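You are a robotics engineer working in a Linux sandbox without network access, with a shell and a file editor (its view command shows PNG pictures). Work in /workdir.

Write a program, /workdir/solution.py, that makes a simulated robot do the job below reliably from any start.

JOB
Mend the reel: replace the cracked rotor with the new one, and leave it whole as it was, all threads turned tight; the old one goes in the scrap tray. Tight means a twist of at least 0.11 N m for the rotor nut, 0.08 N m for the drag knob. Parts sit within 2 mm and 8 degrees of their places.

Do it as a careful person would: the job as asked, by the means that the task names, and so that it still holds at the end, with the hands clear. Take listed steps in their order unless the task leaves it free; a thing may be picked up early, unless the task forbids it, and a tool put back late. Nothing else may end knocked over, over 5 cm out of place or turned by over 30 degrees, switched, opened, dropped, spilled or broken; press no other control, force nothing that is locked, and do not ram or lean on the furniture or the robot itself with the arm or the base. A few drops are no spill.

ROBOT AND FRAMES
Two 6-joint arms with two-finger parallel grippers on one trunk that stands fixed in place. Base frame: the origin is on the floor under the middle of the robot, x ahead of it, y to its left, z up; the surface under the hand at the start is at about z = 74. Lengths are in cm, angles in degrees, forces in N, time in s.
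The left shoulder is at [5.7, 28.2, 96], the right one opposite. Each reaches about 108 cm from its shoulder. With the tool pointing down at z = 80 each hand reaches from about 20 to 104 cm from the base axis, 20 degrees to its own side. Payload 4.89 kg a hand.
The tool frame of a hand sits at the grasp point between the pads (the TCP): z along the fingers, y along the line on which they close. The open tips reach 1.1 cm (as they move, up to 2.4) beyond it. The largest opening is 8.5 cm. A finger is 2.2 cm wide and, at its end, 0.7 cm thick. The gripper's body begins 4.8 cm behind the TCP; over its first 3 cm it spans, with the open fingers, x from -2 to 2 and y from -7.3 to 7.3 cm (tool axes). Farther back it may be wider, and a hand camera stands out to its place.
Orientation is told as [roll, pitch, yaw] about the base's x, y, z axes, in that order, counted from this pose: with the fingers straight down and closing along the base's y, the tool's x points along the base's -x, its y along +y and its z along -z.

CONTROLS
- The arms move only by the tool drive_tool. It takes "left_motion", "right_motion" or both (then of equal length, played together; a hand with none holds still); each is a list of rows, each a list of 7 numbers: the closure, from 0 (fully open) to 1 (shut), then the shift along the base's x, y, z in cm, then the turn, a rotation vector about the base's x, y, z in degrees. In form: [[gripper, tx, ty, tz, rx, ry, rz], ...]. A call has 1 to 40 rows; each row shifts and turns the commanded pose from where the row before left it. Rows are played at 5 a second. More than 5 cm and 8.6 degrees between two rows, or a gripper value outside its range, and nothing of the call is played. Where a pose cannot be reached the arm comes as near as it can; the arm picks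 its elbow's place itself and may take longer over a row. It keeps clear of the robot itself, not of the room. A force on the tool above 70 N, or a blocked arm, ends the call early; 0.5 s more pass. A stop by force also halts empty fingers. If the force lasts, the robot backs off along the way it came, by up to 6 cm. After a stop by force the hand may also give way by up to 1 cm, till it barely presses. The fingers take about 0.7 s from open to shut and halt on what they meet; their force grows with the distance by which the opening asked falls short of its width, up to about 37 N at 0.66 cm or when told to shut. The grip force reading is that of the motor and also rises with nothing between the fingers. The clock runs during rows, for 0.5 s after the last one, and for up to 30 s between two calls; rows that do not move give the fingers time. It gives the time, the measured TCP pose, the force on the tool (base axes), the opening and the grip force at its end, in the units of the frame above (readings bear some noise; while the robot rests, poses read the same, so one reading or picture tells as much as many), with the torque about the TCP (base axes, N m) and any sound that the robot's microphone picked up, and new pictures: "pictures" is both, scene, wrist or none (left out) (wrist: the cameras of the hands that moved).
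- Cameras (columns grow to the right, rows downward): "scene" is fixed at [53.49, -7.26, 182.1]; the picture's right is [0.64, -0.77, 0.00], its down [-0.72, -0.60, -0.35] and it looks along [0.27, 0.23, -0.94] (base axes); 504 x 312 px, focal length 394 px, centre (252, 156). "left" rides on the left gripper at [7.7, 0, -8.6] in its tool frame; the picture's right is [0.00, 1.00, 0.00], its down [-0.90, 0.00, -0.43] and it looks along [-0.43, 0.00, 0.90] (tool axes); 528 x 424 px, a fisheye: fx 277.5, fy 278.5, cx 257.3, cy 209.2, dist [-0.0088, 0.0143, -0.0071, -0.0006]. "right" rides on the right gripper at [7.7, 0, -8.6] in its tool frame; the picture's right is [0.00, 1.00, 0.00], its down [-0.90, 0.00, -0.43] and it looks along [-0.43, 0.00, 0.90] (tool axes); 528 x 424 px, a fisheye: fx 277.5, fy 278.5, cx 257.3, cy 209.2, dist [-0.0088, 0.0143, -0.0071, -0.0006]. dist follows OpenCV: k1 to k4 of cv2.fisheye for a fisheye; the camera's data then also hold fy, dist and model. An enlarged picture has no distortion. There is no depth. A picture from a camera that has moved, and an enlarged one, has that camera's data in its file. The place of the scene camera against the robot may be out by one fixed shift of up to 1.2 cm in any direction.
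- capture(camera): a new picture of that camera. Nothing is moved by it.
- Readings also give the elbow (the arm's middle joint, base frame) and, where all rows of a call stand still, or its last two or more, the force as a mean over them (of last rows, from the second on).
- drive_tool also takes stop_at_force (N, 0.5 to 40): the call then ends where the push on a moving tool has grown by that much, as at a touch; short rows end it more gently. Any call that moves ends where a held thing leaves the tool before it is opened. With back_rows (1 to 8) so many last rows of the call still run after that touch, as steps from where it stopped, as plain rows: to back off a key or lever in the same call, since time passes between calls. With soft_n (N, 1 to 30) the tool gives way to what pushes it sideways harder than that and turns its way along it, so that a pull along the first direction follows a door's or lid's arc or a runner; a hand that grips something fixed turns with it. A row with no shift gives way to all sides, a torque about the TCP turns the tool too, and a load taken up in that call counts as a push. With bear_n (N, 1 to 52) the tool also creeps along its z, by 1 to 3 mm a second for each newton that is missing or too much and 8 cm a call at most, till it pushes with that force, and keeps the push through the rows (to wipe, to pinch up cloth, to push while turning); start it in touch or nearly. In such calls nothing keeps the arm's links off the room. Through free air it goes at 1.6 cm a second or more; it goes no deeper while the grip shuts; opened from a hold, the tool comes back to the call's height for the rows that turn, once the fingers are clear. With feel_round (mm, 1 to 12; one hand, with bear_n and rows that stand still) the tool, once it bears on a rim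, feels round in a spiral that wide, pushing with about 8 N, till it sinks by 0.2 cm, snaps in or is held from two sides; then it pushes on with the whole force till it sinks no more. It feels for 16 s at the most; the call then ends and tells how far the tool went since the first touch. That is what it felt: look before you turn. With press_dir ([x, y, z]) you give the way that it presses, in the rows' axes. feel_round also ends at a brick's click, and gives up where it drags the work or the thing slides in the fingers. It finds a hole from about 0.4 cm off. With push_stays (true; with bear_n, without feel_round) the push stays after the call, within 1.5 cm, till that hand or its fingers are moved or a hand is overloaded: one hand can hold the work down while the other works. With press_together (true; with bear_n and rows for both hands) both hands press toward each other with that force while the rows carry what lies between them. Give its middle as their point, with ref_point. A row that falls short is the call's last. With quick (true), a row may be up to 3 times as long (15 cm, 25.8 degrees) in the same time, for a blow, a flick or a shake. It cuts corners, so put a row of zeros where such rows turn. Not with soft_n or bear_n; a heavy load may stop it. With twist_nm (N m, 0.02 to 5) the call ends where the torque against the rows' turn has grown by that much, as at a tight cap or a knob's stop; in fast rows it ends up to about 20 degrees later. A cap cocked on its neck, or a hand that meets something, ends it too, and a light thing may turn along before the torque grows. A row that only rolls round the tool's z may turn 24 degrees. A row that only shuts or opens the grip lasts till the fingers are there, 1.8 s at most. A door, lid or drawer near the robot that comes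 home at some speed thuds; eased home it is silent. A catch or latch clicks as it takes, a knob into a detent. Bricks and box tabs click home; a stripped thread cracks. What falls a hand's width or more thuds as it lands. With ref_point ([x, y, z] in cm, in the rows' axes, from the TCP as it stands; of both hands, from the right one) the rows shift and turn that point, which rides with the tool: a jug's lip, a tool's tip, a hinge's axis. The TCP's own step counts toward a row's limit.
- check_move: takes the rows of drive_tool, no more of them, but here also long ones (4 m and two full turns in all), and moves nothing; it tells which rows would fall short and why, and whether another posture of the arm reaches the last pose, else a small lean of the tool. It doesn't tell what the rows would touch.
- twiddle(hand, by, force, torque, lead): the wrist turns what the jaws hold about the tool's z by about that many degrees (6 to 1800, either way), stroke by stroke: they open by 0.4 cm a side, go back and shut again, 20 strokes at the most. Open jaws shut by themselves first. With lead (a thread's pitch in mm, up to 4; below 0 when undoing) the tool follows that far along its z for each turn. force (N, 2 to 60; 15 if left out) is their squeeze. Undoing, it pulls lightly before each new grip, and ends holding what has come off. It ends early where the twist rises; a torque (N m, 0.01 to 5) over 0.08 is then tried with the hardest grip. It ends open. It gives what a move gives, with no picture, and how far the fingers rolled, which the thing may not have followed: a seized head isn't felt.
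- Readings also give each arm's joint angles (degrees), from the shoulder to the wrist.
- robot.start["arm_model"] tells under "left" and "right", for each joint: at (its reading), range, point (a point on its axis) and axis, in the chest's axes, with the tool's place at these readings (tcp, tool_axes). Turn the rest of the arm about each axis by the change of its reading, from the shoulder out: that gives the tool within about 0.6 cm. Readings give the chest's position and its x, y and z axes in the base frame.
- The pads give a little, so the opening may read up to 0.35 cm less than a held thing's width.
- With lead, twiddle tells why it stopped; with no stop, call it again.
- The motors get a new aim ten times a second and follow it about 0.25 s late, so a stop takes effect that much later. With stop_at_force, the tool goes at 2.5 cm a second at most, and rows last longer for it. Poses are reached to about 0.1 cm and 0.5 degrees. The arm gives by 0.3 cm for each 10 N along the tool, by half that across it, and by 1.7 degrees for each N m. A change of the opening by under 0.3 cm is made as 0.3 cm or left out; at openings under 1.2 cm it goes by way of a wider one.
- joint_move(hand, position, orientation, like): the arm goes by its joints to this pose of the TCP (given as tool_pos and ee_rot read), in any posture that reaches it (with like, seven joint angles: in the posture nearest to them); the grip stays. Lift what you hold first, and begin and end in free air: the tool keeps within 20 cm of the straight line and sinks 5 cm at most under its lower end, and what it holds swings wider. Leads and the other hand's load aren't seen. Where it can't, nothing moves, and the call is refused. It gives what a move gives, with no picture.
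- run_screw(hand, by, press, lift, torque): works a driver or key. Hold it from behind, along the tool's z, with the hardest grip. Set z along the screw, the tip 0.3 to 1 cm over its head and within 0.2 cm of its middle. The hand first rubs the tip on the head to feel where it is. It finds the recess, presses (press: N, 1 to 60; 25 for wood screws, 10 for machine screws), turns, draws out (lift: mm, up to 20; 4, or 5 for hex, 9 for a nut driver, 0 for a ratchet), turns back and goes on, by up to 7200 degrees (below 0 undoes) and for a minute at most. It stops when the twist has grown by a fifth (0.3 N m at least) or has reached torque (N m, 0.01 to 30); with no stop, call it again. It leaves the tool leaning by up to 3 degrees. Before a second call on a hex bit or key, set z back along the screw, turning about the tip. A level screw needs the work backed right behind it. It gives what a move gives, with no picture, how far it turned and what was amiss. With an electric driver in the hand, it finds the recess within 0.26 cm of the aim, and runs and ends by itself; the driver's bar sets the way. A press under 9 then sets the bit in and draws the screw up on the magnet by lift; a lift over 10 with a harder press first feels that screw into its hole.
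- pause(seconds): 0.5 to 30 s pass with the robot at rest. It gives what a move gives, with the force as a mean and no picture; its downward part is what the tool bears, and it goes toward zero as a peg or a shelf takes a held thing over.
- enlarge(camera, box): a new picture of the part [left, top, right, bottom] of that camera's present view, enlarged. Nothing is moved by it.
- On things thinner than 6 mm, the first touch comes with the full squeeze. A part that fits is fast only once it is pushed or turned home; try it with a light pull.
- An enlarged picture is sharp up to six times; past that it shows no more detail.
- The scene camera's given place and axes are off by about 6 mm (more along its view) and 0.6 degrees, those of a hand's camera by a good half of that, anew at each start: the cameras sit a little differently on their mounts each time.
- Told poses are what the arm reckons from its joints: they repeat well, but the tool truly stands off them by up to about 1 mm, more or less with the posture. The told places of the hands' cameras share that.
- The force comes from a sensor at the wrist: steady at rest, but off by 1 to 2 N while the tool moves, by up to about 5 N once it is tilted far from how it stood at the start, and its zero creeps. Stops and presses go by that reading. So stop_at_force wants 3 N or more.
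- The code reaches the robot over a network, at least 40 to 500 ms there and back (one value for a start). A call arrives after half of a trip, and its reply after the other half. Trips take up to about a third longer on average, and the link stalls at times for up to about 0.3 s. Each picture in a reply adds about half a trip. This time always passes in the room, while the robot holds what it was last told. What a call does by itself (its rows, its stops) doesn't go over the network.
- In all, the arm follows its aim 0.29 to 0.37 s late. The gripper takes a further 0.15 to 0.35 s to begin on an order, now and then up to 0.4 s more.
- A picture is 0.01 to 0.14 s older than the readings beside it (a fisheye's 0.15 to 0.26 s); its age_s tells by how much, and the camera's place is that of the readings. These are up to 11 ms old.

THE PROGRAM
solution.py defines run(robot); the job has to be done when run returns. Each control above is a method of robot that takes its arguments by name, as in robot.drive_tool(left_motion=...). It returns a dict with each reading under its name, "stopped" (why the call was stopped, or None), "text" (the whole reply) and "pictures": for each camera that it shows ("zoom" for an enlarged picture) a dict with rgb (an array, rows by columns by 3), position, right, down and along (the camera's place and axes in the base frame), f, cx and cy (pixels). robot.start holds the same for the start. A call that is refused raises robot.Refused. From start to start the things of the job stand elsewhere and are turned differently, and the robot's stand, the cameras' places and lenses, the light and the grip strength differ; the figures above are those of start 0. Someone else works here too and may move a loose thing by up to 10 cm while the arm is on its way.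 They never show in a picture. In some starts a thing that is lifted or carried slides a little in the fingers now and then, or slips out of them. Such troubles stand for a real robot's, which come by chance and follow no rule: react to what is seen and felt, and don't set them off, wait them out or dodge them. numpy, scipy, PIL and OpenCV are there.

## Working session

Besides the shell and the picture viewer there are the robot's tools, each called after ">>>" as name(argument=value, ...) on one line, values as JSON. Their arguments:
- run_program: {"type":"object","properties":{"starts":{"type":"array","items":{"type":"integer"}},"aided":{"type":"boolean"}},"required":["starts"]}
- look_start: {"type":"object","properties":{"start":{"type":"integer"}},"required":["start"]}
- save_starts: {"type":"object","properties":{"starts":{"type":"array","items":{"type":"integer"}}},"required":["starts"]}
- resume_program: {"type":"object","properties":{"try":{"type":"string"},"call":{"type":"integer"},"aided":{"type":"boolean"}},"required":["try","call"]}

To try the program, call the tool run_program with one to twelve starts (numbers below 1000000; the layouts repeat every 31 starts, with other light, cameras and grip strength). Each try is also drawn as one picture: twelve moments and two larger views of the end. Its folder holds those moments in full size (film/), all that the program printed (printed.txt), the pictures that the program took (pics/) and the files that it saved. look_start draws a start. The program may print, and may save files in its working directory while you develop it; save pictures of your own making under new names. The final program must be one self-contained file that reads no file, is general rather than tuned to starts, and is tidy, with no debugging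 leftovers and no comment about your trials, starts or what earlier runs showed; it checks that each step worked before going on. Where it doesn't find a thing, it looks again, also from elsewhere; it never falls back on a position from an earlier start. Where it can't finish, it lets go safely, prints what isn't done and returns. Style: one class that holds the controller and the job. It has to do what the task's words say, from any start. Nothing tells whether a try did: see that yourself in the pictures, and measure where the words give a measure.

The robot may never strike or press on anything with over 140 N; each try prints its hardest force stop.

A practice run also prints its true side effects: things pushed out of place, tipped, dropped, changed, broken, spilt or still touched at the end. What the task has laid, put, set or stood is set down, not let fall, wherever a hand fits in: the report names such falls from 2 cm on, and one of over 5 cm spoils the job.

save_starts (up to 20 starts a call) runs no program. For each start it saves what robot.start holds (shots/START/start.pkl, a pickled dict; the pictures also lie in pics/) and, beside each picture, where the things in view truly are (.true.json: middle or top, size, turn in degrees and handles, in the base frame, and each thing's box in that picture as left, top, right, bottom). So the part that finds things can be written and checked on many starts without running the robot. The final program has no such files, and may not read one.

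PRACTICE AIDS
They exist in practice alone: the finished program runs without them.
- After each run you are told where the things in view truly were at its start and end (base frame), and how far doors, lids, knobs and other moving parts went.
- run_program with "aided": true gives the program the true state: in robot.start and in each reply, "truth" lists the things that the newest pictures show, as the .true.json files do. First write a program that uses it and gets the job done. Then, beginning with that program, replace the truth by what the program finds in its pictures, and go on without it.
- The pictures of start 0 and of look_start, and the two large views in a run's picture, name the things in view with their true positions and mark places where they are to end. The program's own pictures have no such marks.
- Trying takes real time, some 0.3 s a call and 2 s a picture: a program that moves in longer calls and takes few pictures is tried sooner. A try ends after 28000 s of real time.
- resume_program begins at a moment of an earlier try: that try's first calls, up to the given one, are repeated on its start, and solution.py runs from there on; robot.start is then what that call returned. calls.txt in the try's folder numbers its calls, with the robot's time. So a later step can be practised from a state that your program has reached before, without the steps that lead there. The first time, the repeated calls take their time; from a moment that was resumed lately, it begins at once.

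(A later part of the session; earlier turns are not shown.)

```bash
cd /workdir; sed -n 420,850p dev/reel.py
```

```text
            tangents.append(np.c_[-np.sin(angles), np.cos(angles), np.zeros(len(angles))])
        return np.vstack(points), np.vstack(tangents)

    @staticmethod
    def rotor_outline():
        """Points and tangents on the arms and the bail of a rotor whose bail points along x."""
        points, tangents = [], []
        for y in (-3.95, -3.2, 3.2, 3.95):
            corners = np.array([(-0.85, y, 1.5), (-0.85, y, 5.5), (-0.47, y, 6.2),
                                (0.47, y, 6.2), (0.85, y, 5.5), (0.85, y, 1.5)])
            for start, end, count in zip(corners, corners[1:], (8, 3, 4, 3, 8)):
                points.append(np.linspace(start, end, count + 2)[1:-1])
                tangents.append(np.tile((end - start) / np.linalg.norm(end - start), (count, 1)))
        arc = np.linspace(-1.25, 1.25, 40)
        for side in (-0.1, 0.1):
            points.append(np.c_[0.45 + (4.6 + side) * np.cos(arc), (4.2 + side) * np.sin(arc), 5.3 + 0.2 * np.cos(arc)])
            tangents.append(np.c_[-np.sin(arc), np.cos(arc), np.zeros(len(arc))])
        return np.vstack(points), np.vstack(tangents)

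    def fit(self, picture, part, guess, span, depth=0.0, way=None):
        """The foot of an upright part near the guess, and how well its rims match there.

        The foot is sought within span to the sides and within depth along the way, which is
        the line of sight unless given.
        """
        foot, rims = np.array(guess, float), part.rims
        if self.axis is not None and self.distance(guess, self.axis) < 0.5 and guess[2] + rims[0][1] < self.table + 17.5:
            rims = [(radius, height, min(arc, 150 if radius > 0.7 else 75)) for radius, height, arc in rims]
        for step, blur in ((0.1, 0.07), (0.03, 0.035), (0.01, 0.02)):
            ray = foot + part.rims[0][1] * UP - picture["position"]
            line, stride = (ray / ray[2], 4 * step) if way is None else (way, step)
            sideways = step * np.arange(-round(span / step), round(span / step) + 1)
            along = stride * np.arange(-round(depth / stride), round(depth / stride) + 1)
            x, y, z = (values.ravel() for values in np.meshgrid(sideways, sideways, along))
            feet = foot + np.c_[x, y, np.zeros(len(x))] + np.outer(z, line)
            points, tangents = self.rim_points(rims, ray)
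            scores = self.match(picture, feet[:, None] + points, tangents, blur)
            foot = feet[scores.argmax()]
            span, depth = min(span, 1.2 * step), min(depth, 1.2 * stride)
        return foot, scores.max()

    def bail_heading(self, foot, around=0.0, span=180):
        """The direction in which the bail of the rotor at this foot points."""
        picture = self.close_up(foot + 4.5 * UP, 6.0)
        points, tangents = self.rotor_outline()
        for step, blur in ((2.0, 0.09), (0.5, 0.04)):
            headings = around + np.arange(-span, span + step, step)
            turns = Rotation.from_euler("z", headings, degrees=True).inv().as_matrix()
            around, span = headings[self.match(picture, foot + points @ turns, tangents @ turns, blur).argmax()], 3
        return around

    def match_lying(self, picture, part, feet, turns, blur):
        """How well the part in each of these poses explains the picture's edges and covers just what isn't wood."""
        skin, axes = part.skin, turns.as_matrix().transpose(0, 2, 1)
        points = feet[:, None] + skin.points @ axes
        rays = turns.inv().apply(picture["position"] - points.mean(axis=1))
        facing = rays / np.linalg.norm(rays, axis=1, keepdims=True) @ skin.normals.transpose(0, 2, 1)
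        shown = np.where(skin.smooth, np.abs(facing[0]) < 0.13, facing.max(axis=0) > 0)
        brown = cv2.blur(self.tints(cv2.blur(picture["rgb"], (4, 4)))["brown"].astype(np.float32), (9, 9))
        pixels = self.project(picture, points).astype(np.float32)
        astray = cv2.remap(brown, pixels, None, cv2.INTER_LINEAR, borderValue=1).mean(axis=1)
        ways = np.float32([(np.cos(angle), np.sin(angle)) for angle in np.radians(np.arange(0, 360, 22.5))])
        centres = pixels.mean(axis=1, keepdims=True)
        margin = (blur + 0.15) * picture["f"] / np.linalg.norm(feet[0] - picture["position"])
        beside = centres + (((pixels - centres) @ ways.T).max(axis=1) + margin)[..., None] * ways
        missed = 1 - cv2.remap(brown, beside.astype(np.float32), None, cv2.INTER_LINEAR, borderValue=1).mean(axis=1)
        return self.match(picture, points, skin.tangents @ axes, blur, shown) + 0.6 * (0.4 - astray) - 0.3 * missed

    def fit_lying(self, pictures, part, xy):
        """The foot and the turn of a part that lies anyhow near xy, and how well it matches there.

        A crowd of guesses in the part's resting poses is thinned out and shaken, ever more gently.
        """
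        random, count = np.random.default_rng(0), 2000
        middle, size, span = part.height / 2 * UP, 0.06 + 0.05 * part.radius, min(0.4 + part.radius / 2, 2.6)
        turns = Rotation.from_euler("ZYZ", np.c_[random.uniform(0, 360, count), random.choice(part.rests, count)],
                                    degrees=True)
        places = np.c_[xy[:2] + random.uniform(-span, span, (count, 2)), np.zeros(count)]
        for shake in np.geomspace(1, 0.1, 16):
            feet = places - turns.apply(middle) * (1, 1, 0)
            feet[:, 2] += self.table - (turns.as_matrix()[:, 2] @ part.skin.points.T).min(axis=1)
            blur = max(size * shake, 0.025)
            scores = np.mean([self.match_lying(picture, part, feet, turns, blur) for picture in pictures], axis=0)
            best = np.argsort(0.08 * places[:, 2] - scores)[:int(250 * shake ** 2)]
            result = feet[best[0]], turns[best[0]], scores[best[0]]
            parents = np.resize(best, int(count * shake ** 0.7))
            noise = shake * random.normal(size=(len(parents), 7))
            noise[:len(best)] = 0
            places = places[parents] + size * noise[:, :3] * (1.2, 1.2, 0.5)
            places[:, 2] = np.clip(places[:, 2], 0, 1)
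            turns = (Rotation.from_rotvec(noise[:, 3:6] * (3, 3, 10), degrees=True) * turns[parents]
                     * Rotation.from_rotvec(noise[:, 6:] * 12 * UP, degrees=True))
        return result

    def stands_out(self, picture, part, foot, turn):
        """How much more of the part's colours there is within its outline than round it."""
        tints = self.tints(cv2.blur(picture["rgb"], (4, 4)))
        tinted = np.any([tints[colour] for colour in part.colours], axis=0)
        outline = cv2.convexHull(self.project(picture, foot + turn.apply(part.skin.points)).astype(np.int32))
        inside = cv2.fillConvexPoly(np.zeros(tinted.shape, np.uint8), outline, 1)
        away = cv2.distanceTransform(1 - inside, cv2.DIST_L2, 3) / np.sqrt(inside.sum() + 1)
        shares = [(tinted & mask).sum() / (mask.sum() + 1) for mask in (inside > 0, (away > 0.05) & (away < 0.25))]
        return shares[0] - shares[1]

    def upside_down(self, pictures, part, foot):
        """Whether a part that lies flat shows its underside: a ring its wide chamfer, the spool no gold."""
        if not part.bore:
            ring = foot + self.rim_points([(0.7 * part.radius, part.height, 180)], UP)[0]
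            seen = [cv2.remap(picture["rgb"], self.project(picture, ring[None]).astype(np.float32), None, cv2.INTER_LINEAR)
                    for picture in pictures]
            return self.tints(np.vstack(seen))[part.colours[0]].mean() < 0.3
        lead = []
        for picture in pictures:
            centre = self.fit(picture, part, foot, 0.5)[0]
            narrow, wide = (SimpleNamespace(rims=((part.bore + chamfer, part.height, 180),
                                                  (part.bore, part.height - chamfer, 180))) for chamfer in (0.06, 0.12))
            narrow, wide = (self.fit(picture, bore, centre, 0.1)[1] for bore in (narrow, wide))
            if max(narrow, wide) > GOOD_MATCH:
                lead.append(narrow - wide)
        return bool(lead) and np.median(lead) < 0.12

    # ---- Finding things ----

    def look(self, part, guess, span, **freedom):
        """The foot of the part if it stands near the guess, else None."""
        radius, height, _ = part.rims[0]
        picture = self.close_up(guess + height * UP, 1.3 * radius + span + 0.4 * freedom.get("depth", 0.0))
        foot, score = self.fit(picture, part, guess, span, **freedom)
        return foot if score > GOOD_MATCH else None

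    def spot(self, picture, part, z):
        """The foot of the part if the wide picture shows it standing at this height, else None."""
        radius, height, _ = part.rims[0]
        size = 2 * int(0.8 * radius / CELL) + 1
        share = cv2.blur(self.colours(picture, z + height)[part.colours[0]].astype(np.float32), (size, size))
        likely = share > 0.12
        for other in self.parts:
            if other is not part and other.place is not None and not other.on_reel:
                likely &= self.distance(GRID, other.place) > 1.5
        cells = GRID[likely][np.argsort(-share[likely])[:30000]]
        if not len(cells):
            return None
        feet = np.c_[cells, np.full(len(cells), z)]
        points, tangents = self.rim_points([rim for rim in part.rims if rim[2] == 180], UP, spacing=15)
        scores = self.match(picture, feet[:, None] + points, tangents, 0.12)
        for _ in range(3):
            foot = self.look(part, feet[scores.argmax()], 0.6)
            if foot is not None:
                return foot
            scores[self.distance(feet, feet[scores.argmax()]) < 1.5] = -1
        return None

    def spot_tray(self, picture):
        """The middle and the heading of the red tray if the wide picture shows enough of it, else None."""
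        colours = self.colours(picture, self.table + 1.8)
        red, wood = colours["red"].astype(np.float32), colours["wood"].astype(np.float32)
        x, y = np.meshgrid(*[np.arange(-48, 49) * CELL] * 2)
        best, tray = 0.25, None
        for heading in range(0, 90, 6):
            cos, sin = np.cos(np.radians(heading)), np.sin(np.radians(heading))
            out = np.maximum(np.abs(x * cos - y * sin), np.abs(y * cos + x * sin))
            inside = (out < TRAY_SIDE / 2 + 0.2).astype(np.float32)
            around = (out < TRAY_SIDE / 2 + 2.0) - inside
            scores = (cv2.filter2D(red - wood, -1, inside, borderType=cv2.BORDER_CONSTANT)
                      + cv2.filter2D(0.3 * wood - red, -1, around, borderType=cv2.BORDER_CONSTANT)) / inside.sum()
            if scores.max() > best:
                best, tray = scores.max(), np.r_[GRID.reshape(-1, 2)[scores.argmax()], heading]
        return tray

    def look_around(self):
        """Wide pictures from one lookout after the other, with both hands."""
        for hand in sorted(SIDES, key=lambda hand: hand != self.hand):
            for x, y, height, pitch in LOOKOUTS:
                self.use(hand)
                self.travel((x, SIDES[hand] * y), z=self.table + height, pitch=pitch, opening=FULL_OPENING)
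                yield self.scan()

    def search(self, name, detect):
        """Looks around till detect finds its thing in a picture."""
        for found in map(detect, self.look_around()):
            if found is not None:
                return found
        raise RuntimeError(f"the {name} can't be found")

    def suspects(self, picture, part):
        """Evidence and place of the three blobs in a wide picture that have most of the part's size and colour."""
        level, eye = self.table + 0.4 * part.height + 0.3, picture["position"]
        colours = self.colours(picture, level)
        thing = (colours["seen"] & ~colours["brown"] & (GRID[..., 0] < BACK_OF_TABLE)).astype(np.uint8)
        thing = cv2.morphologyEx(thing, cv2.MORPH_OPEN, np.ones((3, 3), np.uint8))
        _, blobs, sizes, _ = cv2.connectedComponentsWithStats(thing)
        explained = (sizes[blobs, cv2.CC_STAT_AREA] > 14 * (part.radius / CELL) ** 2) | (sizes[blobs, cv2.CC_STAT_TOP] == 0)
        for x, y, radius, bottom, top in self.obstacles(part):
            for z in np.linspace(bottom, top, 5):
                scale = (eye[2] - level) / (eye[2] - z)
                explained |= self.distance(GRID, eye[:2] + scale * ((x, y) - eye[:2])) < scale * radius + 0.3
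        weight, size = thing * np.where(explained, 0.3, 1.0), 0.55 * part.radius / CELL
        tinted = weight * np.any([colours[colour] for colour in part.colours], axis=0)
        evidence = cv2.GaussianBlur(weight + tinted, (0, 0), size) - cv2.GaussianBlur(weight, (0, 0), 2.5 * size)
        evidence *= np.interp(self.distance(GRID, eye), (20, 55), (1.0, 0.2))
        found = []
        while len(found) < 3 and evidence.max() > 0.1:
            found.append((evidence.max(), GRID.reshape(-1, 2)[evidence.argmax()]))
            evidence[self.distance(GRID, found[-1][1]) < part.radius + 2] = 0
        return found

    def leads(self, part, near):
        """Places where a lost part may be, the likeliest first; the hands look around for them as needed."""
        if near is not None:
            yield near
        self.travel(self.pose(), z=self.table + 24, opening=FULL_OPENING)
        doubtful = []
        for picture in chain([self.scan()], self.look_around()):
            upright, suspects = self.spot(picture, part, self.table), self.suspects(picture, part)
            yield from [] if upright is None else [upright]
            yield from (xy for evidence, xy in suspects if evidence > 0.45)
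            doubtful += suspects
        yield from (xy for _, xy in sorted(doubtful, key=lambda suspect: -suspect[0]))

    def views_of(self, part, xy):
        """Close-ups from three sides of what lies at or near the place, and its middle as first seen."""
        self.use(self.hand_for(xy))
        stand, shoulder = np.array(xy[:2]), self.shoulder(self.hand)[:2]
        while self.spare_reach(self.hand, stand, self.cruise_height(stand)) < 1.5 or stand[0] > BACK_OF_TABLE - 6:
            stand += (shoulder - stand) / self.distance(stand, shoulder)
        self.travel(stand, opening=FULL_OPENING)
        nearby = [place for _, place in self.suspects(self.scan(), part) if self.distance(place, xy) < part.radius + 2]
        xy, pictures = nearby[0] if nearby else xy[:2], []
        for yaw in (0, 120, -120):
            self.plan_roll(yaw - self.aim[self.hand][5])
            self.play(rest=2)
            pictures.append(self.close_up(np.r_[xy, self.table + part.height / 2], 1.3 * part.radius + 1.8))
        return pictures, xy

    def examine(self, part, xy):
        """The foot of the part and its heading, tilt and spin if it lies near the place, else None."""
        pictures, xy = self.views_of(part, xy)
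        foot, turn, score = self.fit_lying(pictures, part, xy)
        middle, up = foot + turn.apply(part.height / 2 * UP), turn.apply(UP)
        contrast = np.median([self.stands_out(picture, part, foot, turn) for picture in pictures])
        if score < FAIR_MATCH or contrast < (0.25 if self.is_rotor(part) else 0.45):
            return None
        for x, y, radius, bottom, top in self.obstacles(part):
            if self.distance(middle, (x, y)) < min(radius, 3.6) and bottom < middle[2] < top:
                return None
        if up[2] > 0.95 or (abs(up[2]) > 0.85 and not part.wires):
            flat = middle - part.height / 2 * UP
            flat[2] = self.table if flat[2] < self.table + 0.35 else flat[2]
            flipped = not part.wires and self.upside_down(pictures, part, flat)
            heading = np.degrees(np.arctan2(*turn.apply((1, 0, 0))[1::-1]))
            return flat + flipped * part.height * UP, np.array([heading, 180.0 * flipped, 0.0])
        if part.bore and up @ part.up < 0:
            foot, turn = 2 * middle - foot, turn * self.rotation([180, 0, 0])
        return foot, turn.as_euler("ZYZ", degrees=True)

    def find(self, part, near=None):
        """Finds how a loose part lies: near a given place, in the hand's view, or else anywhere."""
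        part.place, part.on_reel, dismissed = None, False, []
        for xy in self.leads(part, near):
            if len(dismissed) < 12 and all(self.distance(xy, other) > 1.5 for other in dismissed):
                lie = self.examine(part, xy)
                if lie is not None:
                    return lie
                dismissed.append(xy)
        raise RuntimeError(f"the {part.name} can't be found")

    def find_on_shaft(self, part):
        """Looks whether the part is on the reel's shaft, and notes at what height."""
        self.travel(self.axis, opening=FULL_OPENING)
        lowest, highest = self.table + part.seat - 0.4, self.table + SHAFT_TIP - part.mouth + 0.2
        foot = self.look(part, np.r_[self.axis, self.table + part.seat], 0.2)
        if foot is None:
            foot = self.look(part, np.r_[self.axis, (lowest + highest) / 2], 0.1, depth=(highest - lowest) / 2, way=UP)
        part.on_reel = foot is not None
        if part.on_reel:
            part.place = np.r_[self.axis, foot[2]]
        return part.on_reel

    def calibrate(self, part, guess):
        """Measures the error of the camera's mount on a part seen from several sides; returns its foot."""
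        top = part.rims[0][1] * UP
        lens = self.camera[self.hand]["position"]
        views = []
        for dx, dy, dz, yaw in ((-4, 4, 6, 0), (-4, -4, 2, 0), (0, 0, 0, 0), (0, 0, 0, 120), (0, 0, 0, -120)):
            xy = guess[:2] + (dx, SIDES[self.hand] * dy)
            self.plan(xy, self.cruise_height(xy) + dz, opening=FULL_OPENING)
            self.plan_roll(yaw - self.aim[self.hand][5])
            self.play(rest=2)
            foot = self.look(part, guess, 1.5, depth=0.8)
            if foot is None:
                return None
            origin, axes = self.tool_frame()
            views.append((origin, axes, axes.T @ (foot + top - origin) - lens))

        def misfit(unknown):
            turn = Rotation.from_rotvec(unknown[3:6], degrees=True)
            terms = [unknown[:6] / 0.35]
            for origin, axes, sight in views:
                miss = axes.T @ (np.r_[unknown[6:], guess[2]] + top - origin) - lens - unknown[:3] - turn.apply(sight)
                along = sight * (miss @ sight) / (sight @ sight)
                terms.append((miss - along) / 0.015 + along / 0.15)
            return np.concatenate(terms)

        solution = least_squares(misfit, np.r_[np.zeros(6), guess[:2]])
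        if np.abs(solution.fun).max() > 8:
            return None
        self.camera_error[self.hand] = solution.x[:6]
        return np.r_[solution.x[6:], guess[2]]

    # ---- Room ----

    def obstacles(self, but):
        """Rows of x, y, radius, bottom and top of the jig, the tray and every known part but one."""
        turn = self.rotation([0, 0, self.old_rotor.home]).as_matrix()[:2, :2]
        cylinders = [(*(self.axis + turn @ (x, y)), radius, self.table + bottom, self.table + top)
                     for x, y, radius, bottom, top in JIG]
        cylinders += [(*part.place[:2], part.radius, part.place[2], part.place[2] + part.height)
                      for part in self.parts if part is not but and part.place is not None]
        wall = [(TRAY_SIDE / 2, y, 0) for y in np.linspace(-TRAY_SIDE / 2, TRAY_SIDE / 2, 10, endpoint=False)]
        for heading in self.tray[2] + np.arange(0, 360, 90):
            cylinders += [(*(self.tray[:2] + point[:2]), 1.0, self.table, self.table + TRAY_HEIGHT)
                          for point in self.rotation([0, 0, heading]).apply(wall)]
        return np.array(cylinders)

    def clearance(self, part, poses, balls):
        """How far the balls and the wrist stay, in each of these poses, from all but the part and the table."""
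        poses = np.array(poses)
        axes = self.rotation(poses[:, 3:]).as_matrix()
        wrist = poses[:, :3] + 24.2 * axes[..., 2]
        outward = np.cross(UP, wrist - self.shoulder(self.hand))
        outward /= np.linalg.norm(outward, axis=1, keepdims=True)
        inward = np.cross(axes[..., 2], outward)
        knuckle = wrist + 10 * inward / np.linalg.norm(inward, axis=1, keepdims=True)
        centres = np.hstack([poses[:, None, :3] + balls[:, :3] @ axes.transpose(0, 2, 1),
                             np.stack([knuckle, knuckle + 13 * SIDES[self.hand] * outward], axis=1)])
        radii, obstacles = np.r_[balls[:, 3], 6.5, 6.5], self.obstacles(part)
        aside = self.distance(centres[:, :, None], obstacles) - obstacles[:, 2]
        apart = np.maximum(centres[..., 2:] - obstacles[:, 4], obstacles[:, 3] - centres[..., 2:])
        gaps = np.hypot(np.maximum(aside, 0), np.maximum(apart, 0)).min(axis=2)
        gaps = np.minimum(gaps, BACK_OF_TABLE + 0.25 * (centres[..., 2] - self.table) - centres[..., 0])
        return (gaps - radii).min(axis=1)

    def free_spot(self, part, hands):
        """The bare place nearest to the reel's front that leaves these hands room to grip the part."""
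        room = CELL * cv2.distanceTransform(np.pad(self.bare, 1).astype(np.uint8), cv2.DIST_L2, 5)[1:-1, 1:-1] + 1.5
        for x, y, radius, *_ in self.obstacles(part):
            room = np.minimum(room, self.distance(GRID, (x, y)) - radius)
        cost = self.distance(GRID, self.axis - (20, 0)) + 10 * np.maximum(part.radius + 6.5 - room, 0)
        cost += 10 * np.maximum(19 - self.distance(GRID, self.axis), 0) + 10 * np.maximum(GRID[..., 0] - self.axis[0] + 4, 0)
        for hand in hands:
            cost += 10 * np.maximum(6 - self.spare_reach(hand, GRID, self.cruise_height(GRID)), 0)
        return GRID.reshape(-1, 2)[cost.argmin()]

    def grasp_yaw(self, part):
        """The tool's yaw that keeps the fingers off a rotor's arms and the hand off its surroundings, else None."""
        yaws = np.arange(-124.0, 125.0, 2.0)
        askew = np.abs(self.wrapped(2 * (yaws + 90 - part.heading))) / 2 * self.is_rotor(part)
        costs = np.where(askew > 24, np.inf, askew + 0.1 * np.abs(yaws))
        if not part.on_reel:
            room, view = np.full((2, len(yaws)), np.inf)
            for rise in (0, 2, 5, 8, 12):
                poses = [(*(part.place + (part.grip + rise) * UP), 0, 0, yaw) for yaw in yaws]
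                room = np.minimum(room, self.clearance(part, poses, self.hand_balls(part.opening)))
                view = np.minimum(view, self.clearance(part, poses, np.array(SIGHT)))
            costs += np.where(np.minimum(room, view) < 0.05, np.inf, 40 * np.maximum(1.5 - room, 0))
        return yaws[costs.argmin()] if np.isfinite(costs.min()) else None

    def is_rotor(self, part):
        return part is self.old_rotor or part is self.new_rotor

    # ---- Threads ----

    def regrip(self, part, wrist, raised):
        """Lets go of the part, which is so far above its seat, rolls the wrist to this angle and grips again."""
        self.plan(opening=part.opening)
        self.plan(self.axis, self.table + part.seat + np.clip(raised, 0, THREAD_LENGTH) + part.grip)
        self.plan_roll(wrist - self.wrist())
        self.plan(opening=0.0)
        done = self.play()
        self.aim[self.hand][2] = self.pose()[2]
        return done and self.grips(part.width)

    def unscrew(self, part):
        """Turns the gripped part stroke by stroke till a light pull lifts it."""
        raised = part.place[2] - self.table - part.seat
        for _ in range(12):
            if not self.regrip(part, -WRIST_LIMIT, raised):
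                return False
            self.plan_roll(2 * WRIST_LIMIT, LEAD)
            raised += 2 * WRIST_LIMIT * LEAD
            self.plan(z=self.aim[self.hand][2] + 0.25)
            self.play(rest=3)
            light = self.read("wrist_force")[2] - self.hold.force > -2.0
            if light and not self.feel(self.pose()[2] + 1.0, force=8):
                return True
        return False

    def screw_on(self, part):
        """Turns the part down its thread: briskly, then slowly, and in small steps till it takes its torque."""
        turned, small_steps, twists = 0.0, 0, []
        self.move(z=self.aim[self.hand][2] - 0.1)
        while turned < 12 * 360:
            if self.wrist() < 8 - WRIST_LIMIT and not self.regrip(part, WRIST_LIMIT, THREAD_LENGTH - turned * LEAD):
                return False
            before, slack = self.wrist(), 0.9 * THREAD_LENGTH / LEAD - turned
            if small_steps:
                self.plan_roll(-2.5, LEAD)
                free = self.play()
            elif slack > 30:
                self.plan_roll(-min(WRIST_LIMIT + before, slack), LEAD)
                free = self.play(twist_nm=0.15)
            else:
                self.plan_roll(-min(WRIST_LIMIT + before, 195), LEAD, turn=5.0)
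                free = self.play(twist_nm=0.08)
            turned += max(before - self.wrist(), 2.5)
            twists.append(self.read("moment")[2] - self.hold.twist)
            if small_steps and (twists[-1] > part.torque or min(twists[-20:]) > 0.6 * part.torque):
                return True
            small_steps = 4 if twists[-1] > 0.06 or not free else max(small_steps - 1, 0)
        return False

    # ---- Handling ----

    def held_foot(self):
        origin, axes = self.tool_frame()
        return origin + axes @ self.hold.offset

    def approach(self, part):
        """Brings the open hand close over a loose part and measures it anew; False if it is gone or hemmed in."""
        self.travel(part.place, opening=FULL_OPENING)
        self.scan()
```

```bash
cd /workdir; sed -n 850,1260p dev/reel.py
```

```text
        self.scan()
        foot = self.look(part, part.place, 1.5)
        if foot is not None and self.hand not in self.camera_error:
            foot = self.calibrate(part, foot)
        if foot is None:
            return False
        part.place = foot
        if self.is_rotor(part):
            part.heading = self.bail_heading(foot)
        yaw = self.grasp_yaw(part)
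        if yaw is None:
            return False
        self.plan(foot, opening=part.opening)
        self.plan_roll(yaw - self.aim[self.hand][5])
        self.play()
        height = foot[2] + part.grip + 5
        if self.distance(foot, self.axis) < 18 and self.feel(height):
            return False
        self.move(z=height, rest=2)
        foot = self.look(part, part.place, 0.6)
        part.place = part.place if foot is None else foot
        return foot is not None

    def take(self, part):
        """Grips the part, on the reel or on the table, and lifts it clear."""
        if part.on_reel:
            self.travel(self.axis, opening=FULL_OPENING)
            self.scan()
            self.plan(opening=part.opening)
            self.plan_roll(self.grasp_yaw(part) - self.aim[self.hand][5])
        elif not self.approach(part):
            return False
        above = part.place[2] + max(part.height + FINGERTIP + 0.8, 0 if part.on_reel else part.grip + 4.5)
        if not self.hover(part.place, above):
            return False
        unloaded = self.read("wrist_force")[2]
        if self.feel(part.place[2] + part.grip) or not self.move(opening=0.0, rest=1) or not self.grips(part.width):
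            self.move(opening=part.opening)
            return False
        origin, axes = self.tool_frame()
        foot = None if part.on_reel else self.look(part, part.place, 0.6)
        offset = axes.T @ ((part.place if foot is None else foot) - origin)
        self.hold = SimpleNamespace(offset=offset, width=part.width, hang=part.grip, force=unloaded)
        if self.is_rotor(part):
            part.heading = self.bail_heading(self.held_foot(), part.heading, 14)
        self.hold.turn = part.heading - self.pose()[5]
        if part.on_reel and part.torque and not self.unscrew(part):
            raise RuntimeError(f"the {part.name} doesn't come off its thread")
        self.held = part
        clear = self.cruise_height(self.axis) if part.on_reel else self.pose()[2] + 1.0
        if self.feel(clear, force=10) and self.holds():
            self.let_go(part)
            return False
        return self.holds()

    def let_go(self, part):
        """Opens the hand where it is and draws it up."""
        part.place = self.held_foot()
        part.heading = self.pose()[5] + self.hold.turn
        part.on_reel = self.distance(part.place, self.axis) < 1.0
        self.held = None
        self.move(opening=part.opening)
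        self.move(z=self.cruise_height(part.place), rest=1)

    def set_down(self, part, xy, surface):
        """Lowers the held part till it stands on the surface; False if something else is in the way."""
        hang = self.pose()[2] - self.held_foot()[2]
        self.move(xy=xy, z=min(self.aim[self.hand][2], surface + hang + 7))
        if not self.holds():
            return False
        touched = self.feel(surface + hang - 0.8)
        if not self.holds() or not touched or self.held_foot()[2] > surface + 1.6:
            return False
        self.let_go(part)
        part.place[2] = surface
        return True

    def lay_aside(self, part, hands=None):
        """Sets the held part down on a free place that the hands can reach."""
        for _ in range(3):
            xy = self.free_spot(part, hands or {self.hand, self.worker})
            yaw = 0.0 if self.is_rotor(part) else np.clip(self.aim[self.hand][5], -125, 125)
            if self.travel(xy, yaw) and self.set_down(part, xy, self.table):
                return True
            if not self.holds():
                return False
            self.bare[self.distance(GRID, xy) < 3] = False
        raise RuntimeError(f"there is no free place for the {part.name}")

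    def scrap(self, part):
        """Stands the held rotor in the middle of the tray, and looks whether it is there."""
        for yaw in (0, 0, 60, -60, 0):
            heading = np.radians(yaw + self.hold.turn)
            xy = self.tray[:2] - 1.3 * np.array([np.cos(heading), np.sin(heading)])
            if self.spare_reach(self.hand, xy, self.cruise_height(xy)) < 0 or not self.travel(xy, yaw):
                return False
            tray = self.spot_tray(self.scan())
            if tray is not None:
                shift, self.tray = (tray - self.tray)[:2], tray
                if np.linalg.norm(shift) < 1.5:
                    return self.set_down(part, xy + shift, self.table + TRAY_FLOOR) and self.in_tray(part)
        if self.lay_aside(part):
            self.tray = self.search("scrap tray", self.spot_tray)
        return False

    def in_tray(self, part):
        self.move(z=self.aim[self.hand][2] + 3, opening=FULL_OPENING, rest=2)
        foot, tray = self.look(part, part.place, 1.5), self.spot_tray(self.scan())
        return foot is not None and tray is not None and self.distance(foot, tray) < 3.5

    def has_slid(self, part):
        """Whether the held part has moved in the fingers since it was gripped."""
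        foot = self.look(part, self.held_foot(), 0.6)
        return foot is None or self.distance(foot, self.held_foot()) > 0.1

    def slide_on(self, part):
        """Lowers the held part over the shaft to its seat or to the start of its thread."""
        offset = self.held_foot() - self.pose()[:3]
        end = self.table + part.seat + (THREAD_LENGTH if part.torque else 0.0)
        if not self.hover(self.axis - offset[:2], self.table + SHAFT_TIP + 0.4 - part.mouth - offset[2]):
            return False
        self.hold.twist = self.read("moment")[2]
        for _ in range(4):
            self.feel(end - 0.5 - offset[2], force=5)
            if not self.holds():
                return False
            if self.held_foot()[2] < end + 0.2:
                return True
            self.play(rest=5, bear_n=8, feel_round=3)
            self.aim[self.hand] = self.pose()
        self.feel(self.cruise_height(self.axis), force=15)
        return False

    def mount(self, part):
        """Puts the held part on the reel as it was, and looks whether it sits."""
        if not self.travel(self.axis, 125.0 if part.torque else self.wrapped(part.home - self.hold.turn)):
            return False
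        if part.torque:
            self.plan_roll(WRIST_LIMIT - self.wrist())
        if not self.play(rest=1) or self.has_slid(part) or not self.slide_on(part):
            return False
        tight = not part.torque or self.screw_on(part)
        self.let_go(part)
        return tight and self.seated(part)

    def seated(self, part):
        if not self.find_on_shaft(part) or abs(part.place[2] - self.table - part.seat) > 0.4:
            return False
        if self.is_rotor(part):
            part.heading = self.bail_heading(part.place)
            return abs(self.wrapped(part.heading - part.home)) < 4
        return True

    # ---- Fallen parts ----

    def fits_hand(self, points, width):
        """Whether each set of points, placed like HAND, stays off the hand that closes on this width."""
        x, y, z = np.moveaxis(points, -1, 0)
        outside, rise = np.abs(y) - width / 2, z + self.fingertip(width)
        finger = (rise > -0.2) & (np.abs(x) < PAD_WIDTH / 2 + 0.4) & (outside < 1.6)
        knuckle = (rise > PAD_LENGTH - 0.2) & (np.abs(x) < 2.0)
        return ~((outside > 0.08) & (finger | knuckle) | (z > 4.6)).any(axis=-1)

    def leaning_grips(self, part, foot, angles):
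        """Ways to grip the part as it lies, closing across its axis.

        Each has the tool's pose, the width gripped, the pitch and the TCP's height for setting the part
        down, and a cost that is lowest for a roomy, sure grip that rights it.
        """
        turn = Rotation.from_euler("ZYZ", angles, degrees=True)
        points = foot + turn.apply(part.skin.points)
        lying = Rotation.from_euler("ZY", angles[:2], degrees=True)
        across, depth = (grid.ravel() for grid in np.meshgrid(np.arange(-1.2, 1.3, 0.15), np.arange(0, 2.1, 0.15)))
        ups = np.c_[-np.sin(np.radians(PITCHES)), np.zeros(len(PITCHES)), np.cos(np.radians(PITCHES))]
        ways = []
        for low, high, width in part.belts:
            balls = self.hand_balls(width + 0.4, min(width + 1.4, FULL_OPENING))
            sides = angles[2] + np.array([0, 180]) if width > 7 else range(0, 360, 15)
            contact = foot + turn.apply((low + high) / 2 * UP)
            offsets = np.c_[across, np.zeros(len(across)), depth - self.fingertip(width)]
            for side, slant in product(sides, range(-180, 180, 9)):
                attitude = lying * Rotation.from_euler("ZY", (side, slant), degrees=True)
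                lean = np.degrees(np.arccos(np.clip(attitude.apply(UP)[2], -1, 1)))
                if lean > PITCHES[-1] + 0.5 or abs(attitude.as_euler("xyz", degrees=True)[2]) > 140:
                    continue
                line = np.outer(np.linspace(low - high, high - low, 21) / 2, attitude.inv().apply(turn.apply(UP)))
                on_pad = ((np.abs(across[:, None] + line[:, 0]) < PAD_WIDTH / 2)
                          & (np.abs(depth[:, None] + line[:, 2] - PAD_LENGTH / 2) < PAD_LENGTH / 2))
                places, hand = contact - attitude.apply(offsets), attitude.apply(balls[:, :3])
                above = places[:, 2] + (hand[:, 2] - balls[:, 3]).min() - self.table
                usable = np.flatnonzero(((high - low) * on_pad.mean(axis=1) > min(0.38, 0.9 * (high - low))) & (above > 0.12))
                local = attitude.inv().apply(points - contact)
                usable = usable[self.fits_hand(local + offsets[usable, None], width)]
                if not len(usable):
                    continue
                hangs = -(offsets[usable] @ ups.T + (local @ ups.T).min(axis=0))
                drops = np.maximum((balls[:, 3:] - balls[:, :3] @ ups.T).max(axis=0) - hangs, 0)
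                tilts = np.abs(self.wrapped(PITCHES - slant))
                poses = np.c_[places[usable], np.tile(attitude.as_euler("xyz", degrees=True), (len(usable), 1))]
                room = self.clearance(part, poses, balls)
                edge = np.minimum(PAD_WIDTH / 2 - np.abs(across), depth)[usable]
                costs = (np.where(tilts < part.steady - 12, 0.03 * tilts, 5 + 0.06 * np.abs(tilts - 90))
                         + 0.01 * (lean + np.abs(PITCHES)) + np.where(drops < 1.2, 1.2 * drops, np.inf)
                         + (np.where(room > 0.1, np.maximum(1 - room, 0), np.inf) + 0.8 * np.maximum(0.6 - edge, 0)
                            + 4 * np.maximum(0.7 - (high - low) * on_pad[usable].mean(axis=1), 0))[:, None])
                which, pitch = np.unravel_index(costs.argmin(), costs.shape)
                if np.isfinite(costs.min()):
                    ways.append(SimpleNamespace(
                        cost=costs.min() + 2 * max(width + 1.4 - FULL_OPENING, 0), pose=poses[which], width=width, balls=balls, pitch=PITCHES[pitch],
                        height=self.table + hangs[which, pitch] + drops[which, pitch], slant=slant, belt=(low, high),
                        offset=offsets[usable[which]], hang=np.linalg.norm(points - poses[which, :3], axis=1).max()))
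        return ways

    def way_in(self, pose):
        """Poses that lead from the cruise height down beside the pose and along the fingers into it."""
        start = self.backed(pose, 5)
        top = np.r_[start[:2], max(self.cruise_height(start), start[2] + 4), start[3:]]
        return [np.r_[top[:3], 0, 0, top[5]], top, start, pose]

    def way_is_clear(self, part, pose, balls, room):
        """Whether the hand can lean and go in to the pose, with room to spare."""
        poses = self.way_in(pose)
        passed = np.vstack([np.linspace(start, goal, 7) for start, goal in zip(poses, poses[1:])])
        return self.clearance(part, passed, balls).min() > room and self.reaches(poses)

    def back_out(self):
        """Draws the hand back along the fingers and up, and sets it straight."""
        level, top, start, _ = self.way_in(self.pose())
        done = self.creep(start, force=10) and self.move(z=top[2])
        if not done:
            self.creep(np.r_[self.pose()[:2], top[2:]], force=15)
        return self.move(xy=self.pose(), rest=1) and done

    def shift_fallen(self, part, foot, angles, tried):
        """Tries to set the part down in the open, nearer to upright; returns where it should now be, if known."""
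        xy = self.free_spot(part, {self.hand, self.worker})
        ways = self.leaning_grips(part, foot, angles)
        for way, earlier in product(ways, tried):
            way.cost += 0.6 * (way.width == earlier.width and abs(way.slant - earlier.slant) < 15)
        for way in sorted(ways, key=lambda way: way.cost)[:60]:
            if not self.way_is_clear(part, way.pose, way.balls, 0.1):
                continue
            for yaw in (90, -90, 60, -60, 120, -120, 30, -30):
                attitude = self.rotation([0, way.pitch, yaw])
                release = np.r_[xy - attitude.apply(way.offset)[:2], way.height, 0, way.pitch, yaw]
                if self.way_is_clear(part, release, way.balls, 1.0):
                    tried.append(way)
                    if not self.take_leaning(part, way):
                        return foot + Rotation.from_euler("ZYZ", angles, degrees=True).apply(part.height / 2 * UP)
                    part.up = self.rotation([0, way.pitch - way.slant, yaw]).apply(UP)
                    middle = xy + (part.height / 2 - np.mean(way.belt)) * part.up[:2]
                    return middle if self.set_down_leaning(release) else None
        raise RuntimeError(f"the {part.name} lies where the hand can't take it")

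    def take_leaning(self, part, way):
        level, top, start, pose = self.way_in(way.pose)
        if not self.travel(level, level[5], level[2], opening=way.width + 1.4):
            return False
        if self.move(xy=top, lean=top[3:5], rest=1) and self.creep(start):
            self.creep(pose)
        if np.linalg.norm(self.pose()[:3] - pose[:3]) < 0.4:
            if self.move(opening=0.0, rest=1) and self.grips(way.width):
                self.held, self.hold = part, SimpleNamespace(width=way.width, hang=way.hang)
            else:
                self.move(opening=way.width + 1.4)
        self.back_out()
        return self.holds()

    def set_down_leaning(self, pose):
        """Leans the held part as in the pose, lowers it till it or a finger touches the table, and lets go."""
        if not self.travel(pose, pose[5]) and not self.holds():
            return False
        if self.move(xy=pose, yaw=pose[5], lean=pose[3:5], turn=5.0) and self.move(z=pose[2] + 4):
            self.feel(pose[2] - 1.0)
        placed = self.holds()
        self.held = None
        self.move(opening=self.hold.width + 1.0, rest=3)
        self.back_out()
        return placed

    def stand_up(self, part):
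        """Finds a lost part and sees to it that it stands upright, with room to grip it from above."""
        near, tried = None, []
        for _ in range(TRIES):
            foot, angles = self.find(part, near)
            part.place, part.heading = foot, angles[0]
            if angles[1] == 0 and self.grasp_yaw(part) is not None:
                return
            near = self.shift_fallen(part, foot, angles, tried)
            self.held = None
        raise RuntimeError(f"the {part.name} can't be stood up")

    # ---- Whole moves ----

    def recover(self, part):
        """After a failed step: empties the hand and finds out where the part is."""
        if self.holds() and self.lay_aside(part):
            return
        near_reel = self.hand == self.worker and self.distance(self.pose(), self.axis) < 6
        self.held = None
        self.move(opening=part.opening)
        self.move(z=max(self.aim[self.hand][2], self.cruise_height(self.pose())))
        if not (near_reel and self.find_on_shaft(part)):
            self.stand_up(part)

    def hand_for(self, xy):
        """The working hand if it reaches the place well, else the one that reaches it better."""
        spare = {hand: self.spare_reach(hand, xy, self.cruise_height(xy) + 3) for hand in SIDES}
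        return self.worker if spare[self.worker] > 1.5 else max(spare, key=spare.get)

    def transfer(self, part, deliver):
        """Takes the part and delivers it, by way of the table if that needs both hands."""
        for _ in range(TRIES):
            giver = self.hand_for(self.tray) if deliver == self.scrap else self.worker
            taker = giver if self.spare_reach(giver, part.place, self.cruise_height(part.place) + 3) > 1.5 else None
            self.use(self.worker if part.on_reel else taker or self.hand_for(part.place))
            if self.take(part):
                if self.hand == giver and deliver(part):
                    return
                if self.hand != giver and self.lay_aside(part, SIDES):
                    continue
            self.recover(part)
            if deliver == self.lay_aside and not part.on_reel:
                return
        raise RuntimeError(f"the {part.name} could not be moved to its place")

    # ---- The job ----

    def survey(self):
        """Finds the reel, the new rotor and the tray, and measures the reel closely."""
        knob, spool = self.stack[:2]
        reel = SimpleNamespace(**REEL_TOP)
        self.use("left")
        foot = self.search("reel", lambda picture: self.spot(picture, reel, self.table + spool.seat))
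        self.axis = foot[:2]
        self.new_rotor.place = self.search("new rotor", lambda picture: self.spot(picture, self.new_rotor, self.table))
        self.tray = self.search("scrap tray", self.spot_tray)
        self.worker = max(SIDES, key=lambda hand: self.spare_reach(hand, foot, foot[2]))
        self.use(self.worker)
        for _ in range(3):
            self.travel(foot, z=self.table + 26)
            seen = self.look(reel, foot, 2.5)
            seen = None if seen is None else self.calibrate(reel, seen)
            if seen is not None:
                break
        else:
            raise RuntimeError("the reel can't be measured")
        self.axis = seen[:2]
        top = self.table + knob.seat + knob.height + FINGERTIP
        self.plan(z=top + 1.5)
        self.plan_roll(-self.aim[self.hand][5])
        self.move(xy=self.axis, opening=0.0, rest=3)
        if not self.feel(top - 1.5):
            raise RuntimeError("the drag knob can't be felt")
        error = self.pose()[2] - top
        self.table += error
        self.camera_error[self.hand][2] -= error
        self.move(z=top + error + 1.0)
        for part in (*self.stack, self.old_rotor):
            part.place, part.on_reel = np.r_[self.axis, self.table + part.seat], True
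        self.note_heading()

    def note_heading(self):
        """Measures how the cracked rotor is turned; the new one is to sit the same way."""
        self.travel(self.axis, opening=FULL_OPENING)
        heading = self.bail_heading(self.old_rotor.place)
        self.old_rotor.heading = self.old_rotor.home = self.new_rotor.home = heading

    def steps(self):
        """The job's steps in their order, each with what it is called."""
        yield "find the reel, the new rotor and the tray", self.survey, ()
        for part in self.stack:
            yield f"take off the {part.name}", self.transfer, (part, self.lay_aside)
            if part.name == "spool":
                yield "measure the cracked rotor", self.note_heading, ()
        yield "put the cracked rotor in the tray", self.transfer, (self.old_rotor, self.scrap)
        for part in (self.new_rotor, *reversed(self.stack)):
            yield f"fit the {part.name}", self.transfer, (part, self.mount)

    def withdraw(self):
        """Sets down whatever is still held and takes the hand out of the way."""
        self.rows, self.aim[self.hand] = [], self.pose()
        if self.holds():
            self.lay_aside(self.held)
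        self.held = None
        self.move(opening=self.read("width") + 1.2)
        self.park()

    def mend(self):
        steps = list(self.steps())
        try:
            while steps:
                _, action, arguments = steps[0]
                action(*arguments)
                steps.pop(0)
            print("The reel is mended, and the cracked rotor is in the scrap tray.")
        except (RuntimeError, self.robot.Refused) as trouble:
            print(f"Stopped: {trouble}. Not done: {'; '.join(name for name, _, _ in steps)}.")
        try:
            self.withdraw()
        except (RuntimeError, self.robot.Refused) as trouble:
            print(f"The hand could not be withdrawn: {trouble}.")


def run(robot):
    ReelRepair(robot).mend()
```

```bash
cd /workdir; cat dev/wrap.py dev/x6.py
```

```text
# ======== dev logging ========
import time as _time, traceback as _tb, pickle as _pk
_LOG=open('log.txt','w',buffering=1)
def _f(v):
    if isinstance(v,SimpleNamespace): return getattr(v,'name','ns')
    if isinstance(v,dict): return 'pic' if 'rgb' in v else '{'+','.join(f'{k}={_f(x)}' for k,x in v.items())+'}'
    if isinstance(v,np.ndarray): return str(np.round(v,2).tolist()) if v.size<12 else 'arr'
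    if isinstance(v,(float,np.floating)): return '%.2f'%v
    if isinstance(v,(tuple,list)): return '('+','.join(_f(x) for x in v)+')'
    if isinstance(v,Rotation): return 'tilt%.0f'%np.degrees(np.arccos(v.apply(UP)[2]))
    if callable(v): return getattr(v,'__name__','fn')
    return str(v)
class _Proxy:
    def __init__(s,r): s.r=r; s.start=r.start; s.Refused=r.Refused; s.n=0; s.t=0; s.job=None; s.truth={}; s.depth=0; s.np=0; s.inject=None
    def log(s,x): _LOG.write('%6.1f %s%s\n'%(s.t,' '*s.depth,x))
    def __getattr__(s,name):
        def call(**kw):
            if name=='drive_tool' and s.inject is not None and s.job.held and 'stop_at_force' not in kw:
                key=s.job.hand+'_motion'; rows=np.array(kw[key]); way=np.cumsum(np.linalg.norm(rows[:,1:3],axis=1))
                if way[-1]>8:
                    k=max(int(np.searchsorted(way,s.inject*way[-1]))-2,0); rows[k:,0]=max(0,1-(s.job.hold.width+1.5)/8.5); kw[key]=rows.tolist()
                    s.log(f'INJECT {s.job.held.name} {s.inject:.2f} row {k}/{len(rows)}'); s.inject=None
            s.n+=1; r=getattr(s.r,name)(**kw); s.t=r.get('t',s.t); j=s.job
            if name=='drive_tool':
                h=j.hand; rows=kw[h+'_motion']; o={k:v for k,v in kw.items() if not k.endswith('_motion')}
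                e=np.array(r[h+'_tool_pos'])-j.aim[h][:3]
                extra=' | '.join(l for l in r['text'].split('\n') if l and not l.startswith(('left_','right_','chest','t:','left joints','right joints')))
                s.log(f"#{s.n} {h[0]} n{len(rows)} {o or ''} p{r[h+'_tool_pos']} e{_f(e)} r{r[h+'_ee_rot']} F{r[h+'_wrist_force']} Mz{r[h+'_moment'][2]} w{r[h+'_width']} g{r[h+'_grip_force']} {extra[:260]}")
            elif name=='check_move': s.log(f"#{s.n} check {r['text'][:150]}")
            else:
                s.np+=1
                if r.get('truth'):
                    for t in r['truth']: s.truth[t['name']]=dict(t,at=s.t)
                s.log(f"#{s.n} {name} {kw.get('box','')} pic{s.np}")
            return r
        return call
def _trace(name,short=False):
    f=getattr(ReelRepair,name)
    def g(self,*a,**k):
        P=self.robot
        if not short: P.log(f'> {name} {_f(a)} {_f(k) if k else ""}'); P.depth+=1
        t0=_time.process_time()
        try: r=f(self,*a,**k)
        finally:
            if not short: P.depth-=1
        x=''
        if name in('fit','bail_heading'):
            nm=getattr(a[1],'name','bore') if name=='fit' else None
            for n in ({'new rotor':['rotor'],'reel':['spool']}.get(nm,[nm]) if nm else ['rotor','cracked rotor']):
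                t=P.truth.get(n)
                if t and t['at']==P.t:
                    c=np.array(t['centre'][:2]); b=np.radians(t['yaw']-90)
                    if 'rotor'==n or n=='cracked rotor': c=c-1.3*np.array([np.cos(b),np.sin(b)])
                    x+=f"  TRUE {n} {_f(c)} z{t['foot_top_z'][0]} hd{(t['yaw']-90)%360} tilt{t['tilt']}"
        if name=='examine':
            t=P.truth.get({'new rotor':'rotor'}.get(a[0].name,a[0].name)); x=t and f"TRUE {t['centre']} tilt{t['tilt']} yaw{t['yaw']} at{t['at']}"
        if name=='take_leaning': x=_f({k:v for k,v in vars(a[1]).items() if k!='balls'})
        if name=='calibrate': x=_f(self.camera_error.get(self.hand))
        if name=='take' and hasattr(self,'hold'): x=_f(vars(self.hold))
        if name=='survey': x=f'table {self.table:.2f} axis {_f(self.axis)} tray {_f(self.tray)} worker {self.worker}'
        P.log(f'< {name} {_f(a) if short else ""} {_f(k) if k and short else ""} -> {_f(r)} {x}'+(' cpu%.1f'%(_time.process_time()-t0) if short else ''))
        return r
    setattr(ReelRepair,name,g)
for _n in 'survey search find find_on_shaft calibrate unscrew screw_on approach take set_down lay_aside scrap in_tray has_slid slide_on mount seated recover transfer withdraw spot stand_up examine shift_fallen take_leaning set_down_leaning back_out'.split():
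    if hasattr(ReelRepair,_n): _trace(_n)
for _n in 'fit bail_heading spot_tray free_spot grasp_yaw suspects fit_lying upside_down reaches'.split():
    if hasattr(ReelRepair,_n): _trace(_n,True)
_cu,_sc=ReelRepair.close_up,ReelRepair.scan
def _keep(self,p):
    d=dict(p); d['rgb']=cv2.imencode('.jpg',p['rgb'],[1,96])[1]; d['truth']={k:v for k,v in self.robot.truth.items() if v['at']==self.robot.t}; d['pose']=self.pose(); d['held']=self.held and self.held.name
    _PICS[self.robot.np]=d; return p
_PICS={}
ReelRepair.close_up=lambda self,*a:_keep(self,_cu(self,*a))
ReelRepair.scan=lambda self:_keep(self,_sc(self))
def run(robot):
    P=_Proxy(robot); job=ReelRepair(P); P.job=job
    try: MAIN(job)
    except Exception: print(_tb.format_exc()[-1200:]); P.log(_tb.format_exc())
    _pk.dump(_PICS,open('pics.pkl','wb'))
    print('sim time',P.t,'calls',P.n)
def MAIN(job): job.mend()
class _Cap(Exception): pass
def _tumble(job,part,rng):
    xy=job.free_spot(part,{job.hand}); d=xy-job.shoulder(job.hand)[:2]; bearing=np.degrees(np.arctan2(d[1],d[0]))
    for _ in range(8):
        th=rng.uniform(60,95); yaw=bearing-SIDES[job.hand]*12+rng.uniform(-20,20)
        z=job.table+max(10*np.sin(np.radians(th+8))-24.2*np.cos(np.radians(th+8))+9,9)
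        poses=[np.r_[xy,max(z,job.cruise_height(xy)),0,0,yaw],np.r_[xy,z,0,-th,yaw],np.r_[xy,z,0,-th-8,yaw]]
        if job.distance(xy,job.shoulder(job.hand))>58 and job.clearance(part,poses,job.hand_balls(8.5)).min()>1 and job.reaches(poses): break
    else: th=44; z=job.table+14
    if job.travel(xy,yaw,z=z):
        job.plan(xy,z,lean=(0,-th))
        if job.play():
            job.plan(xy,lean=(0,-th-8),opening=FULL_OPENING,turn=3); job.play(rest=3)
        job.held=None
        job.move(xy=xy,z=job.table+22)
def MAIN(job):
    P=job.robot; rng=np.random.default_rng(int(abs(P.start['left_tool_pos'][0])*1000)+SEED)
    job.survey(); limit=[1e9]; f=ReelRepair.examine
    def capped(self,*a):
        if P.t>limit[0]: raise _Cap()
        return f(self,*a)
    ReelRepair.examine=capped
    order=[*job.stack,job.old_rotor]; order.insert(rng.integers(0,5),job.new_rotor)
    for part in order:
        if part.name=='spool spacer': job.note_heading()
        for k in range(2):
            if P.t>TOTAL or (k and rng.random()<.45): break
            t0=P.t; res='ok'; mode='-'
            try:
                job.use(job.worker if part.on_reel else job.hand_for(part.place)); out=part.on_reel
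                if job.take(part):
                    if rng.random()<TUMBLE: mode='tumble'; _tumble(job,part,rng)
                    else:
                        P.inject=rng.random(); mode=('out' if out else 'in')+'%.1f'%P.inject
                        if out or job.hand!=job.worker: job.lay_aside(part)
                        else: job.travel(job.axis,rng.uniform(-120,120))
                        P.inject=None
                t0=P.t; limit[0]=t0+240; P.log(f'TUMBLED {part.name} {mode}')
                job.recover(part)
            except _Cap: res='cap'
            except Exception as e: P.log(_tb.format_exc()); job.rows=[]; res=str(e)[-40:]
            t=P.truth.get({'new rotor':'rotor'}.get(part.name,part.name))
            msg=f"RESULT {part.name} {mode}: {res} {P.t-t0:.0f}s"+(f" tilt {t['tilt']}" if t and t['at']>t0 else '')+(f" at {t['centre']}" if t and t['at']>t0 and res!='ok' else '')
            P.log(msg); print(msg[7:])
            if res!='ok': part.on_reel=False; break
SEED,TOTAL,TUMBLE=1,820,0.3
```

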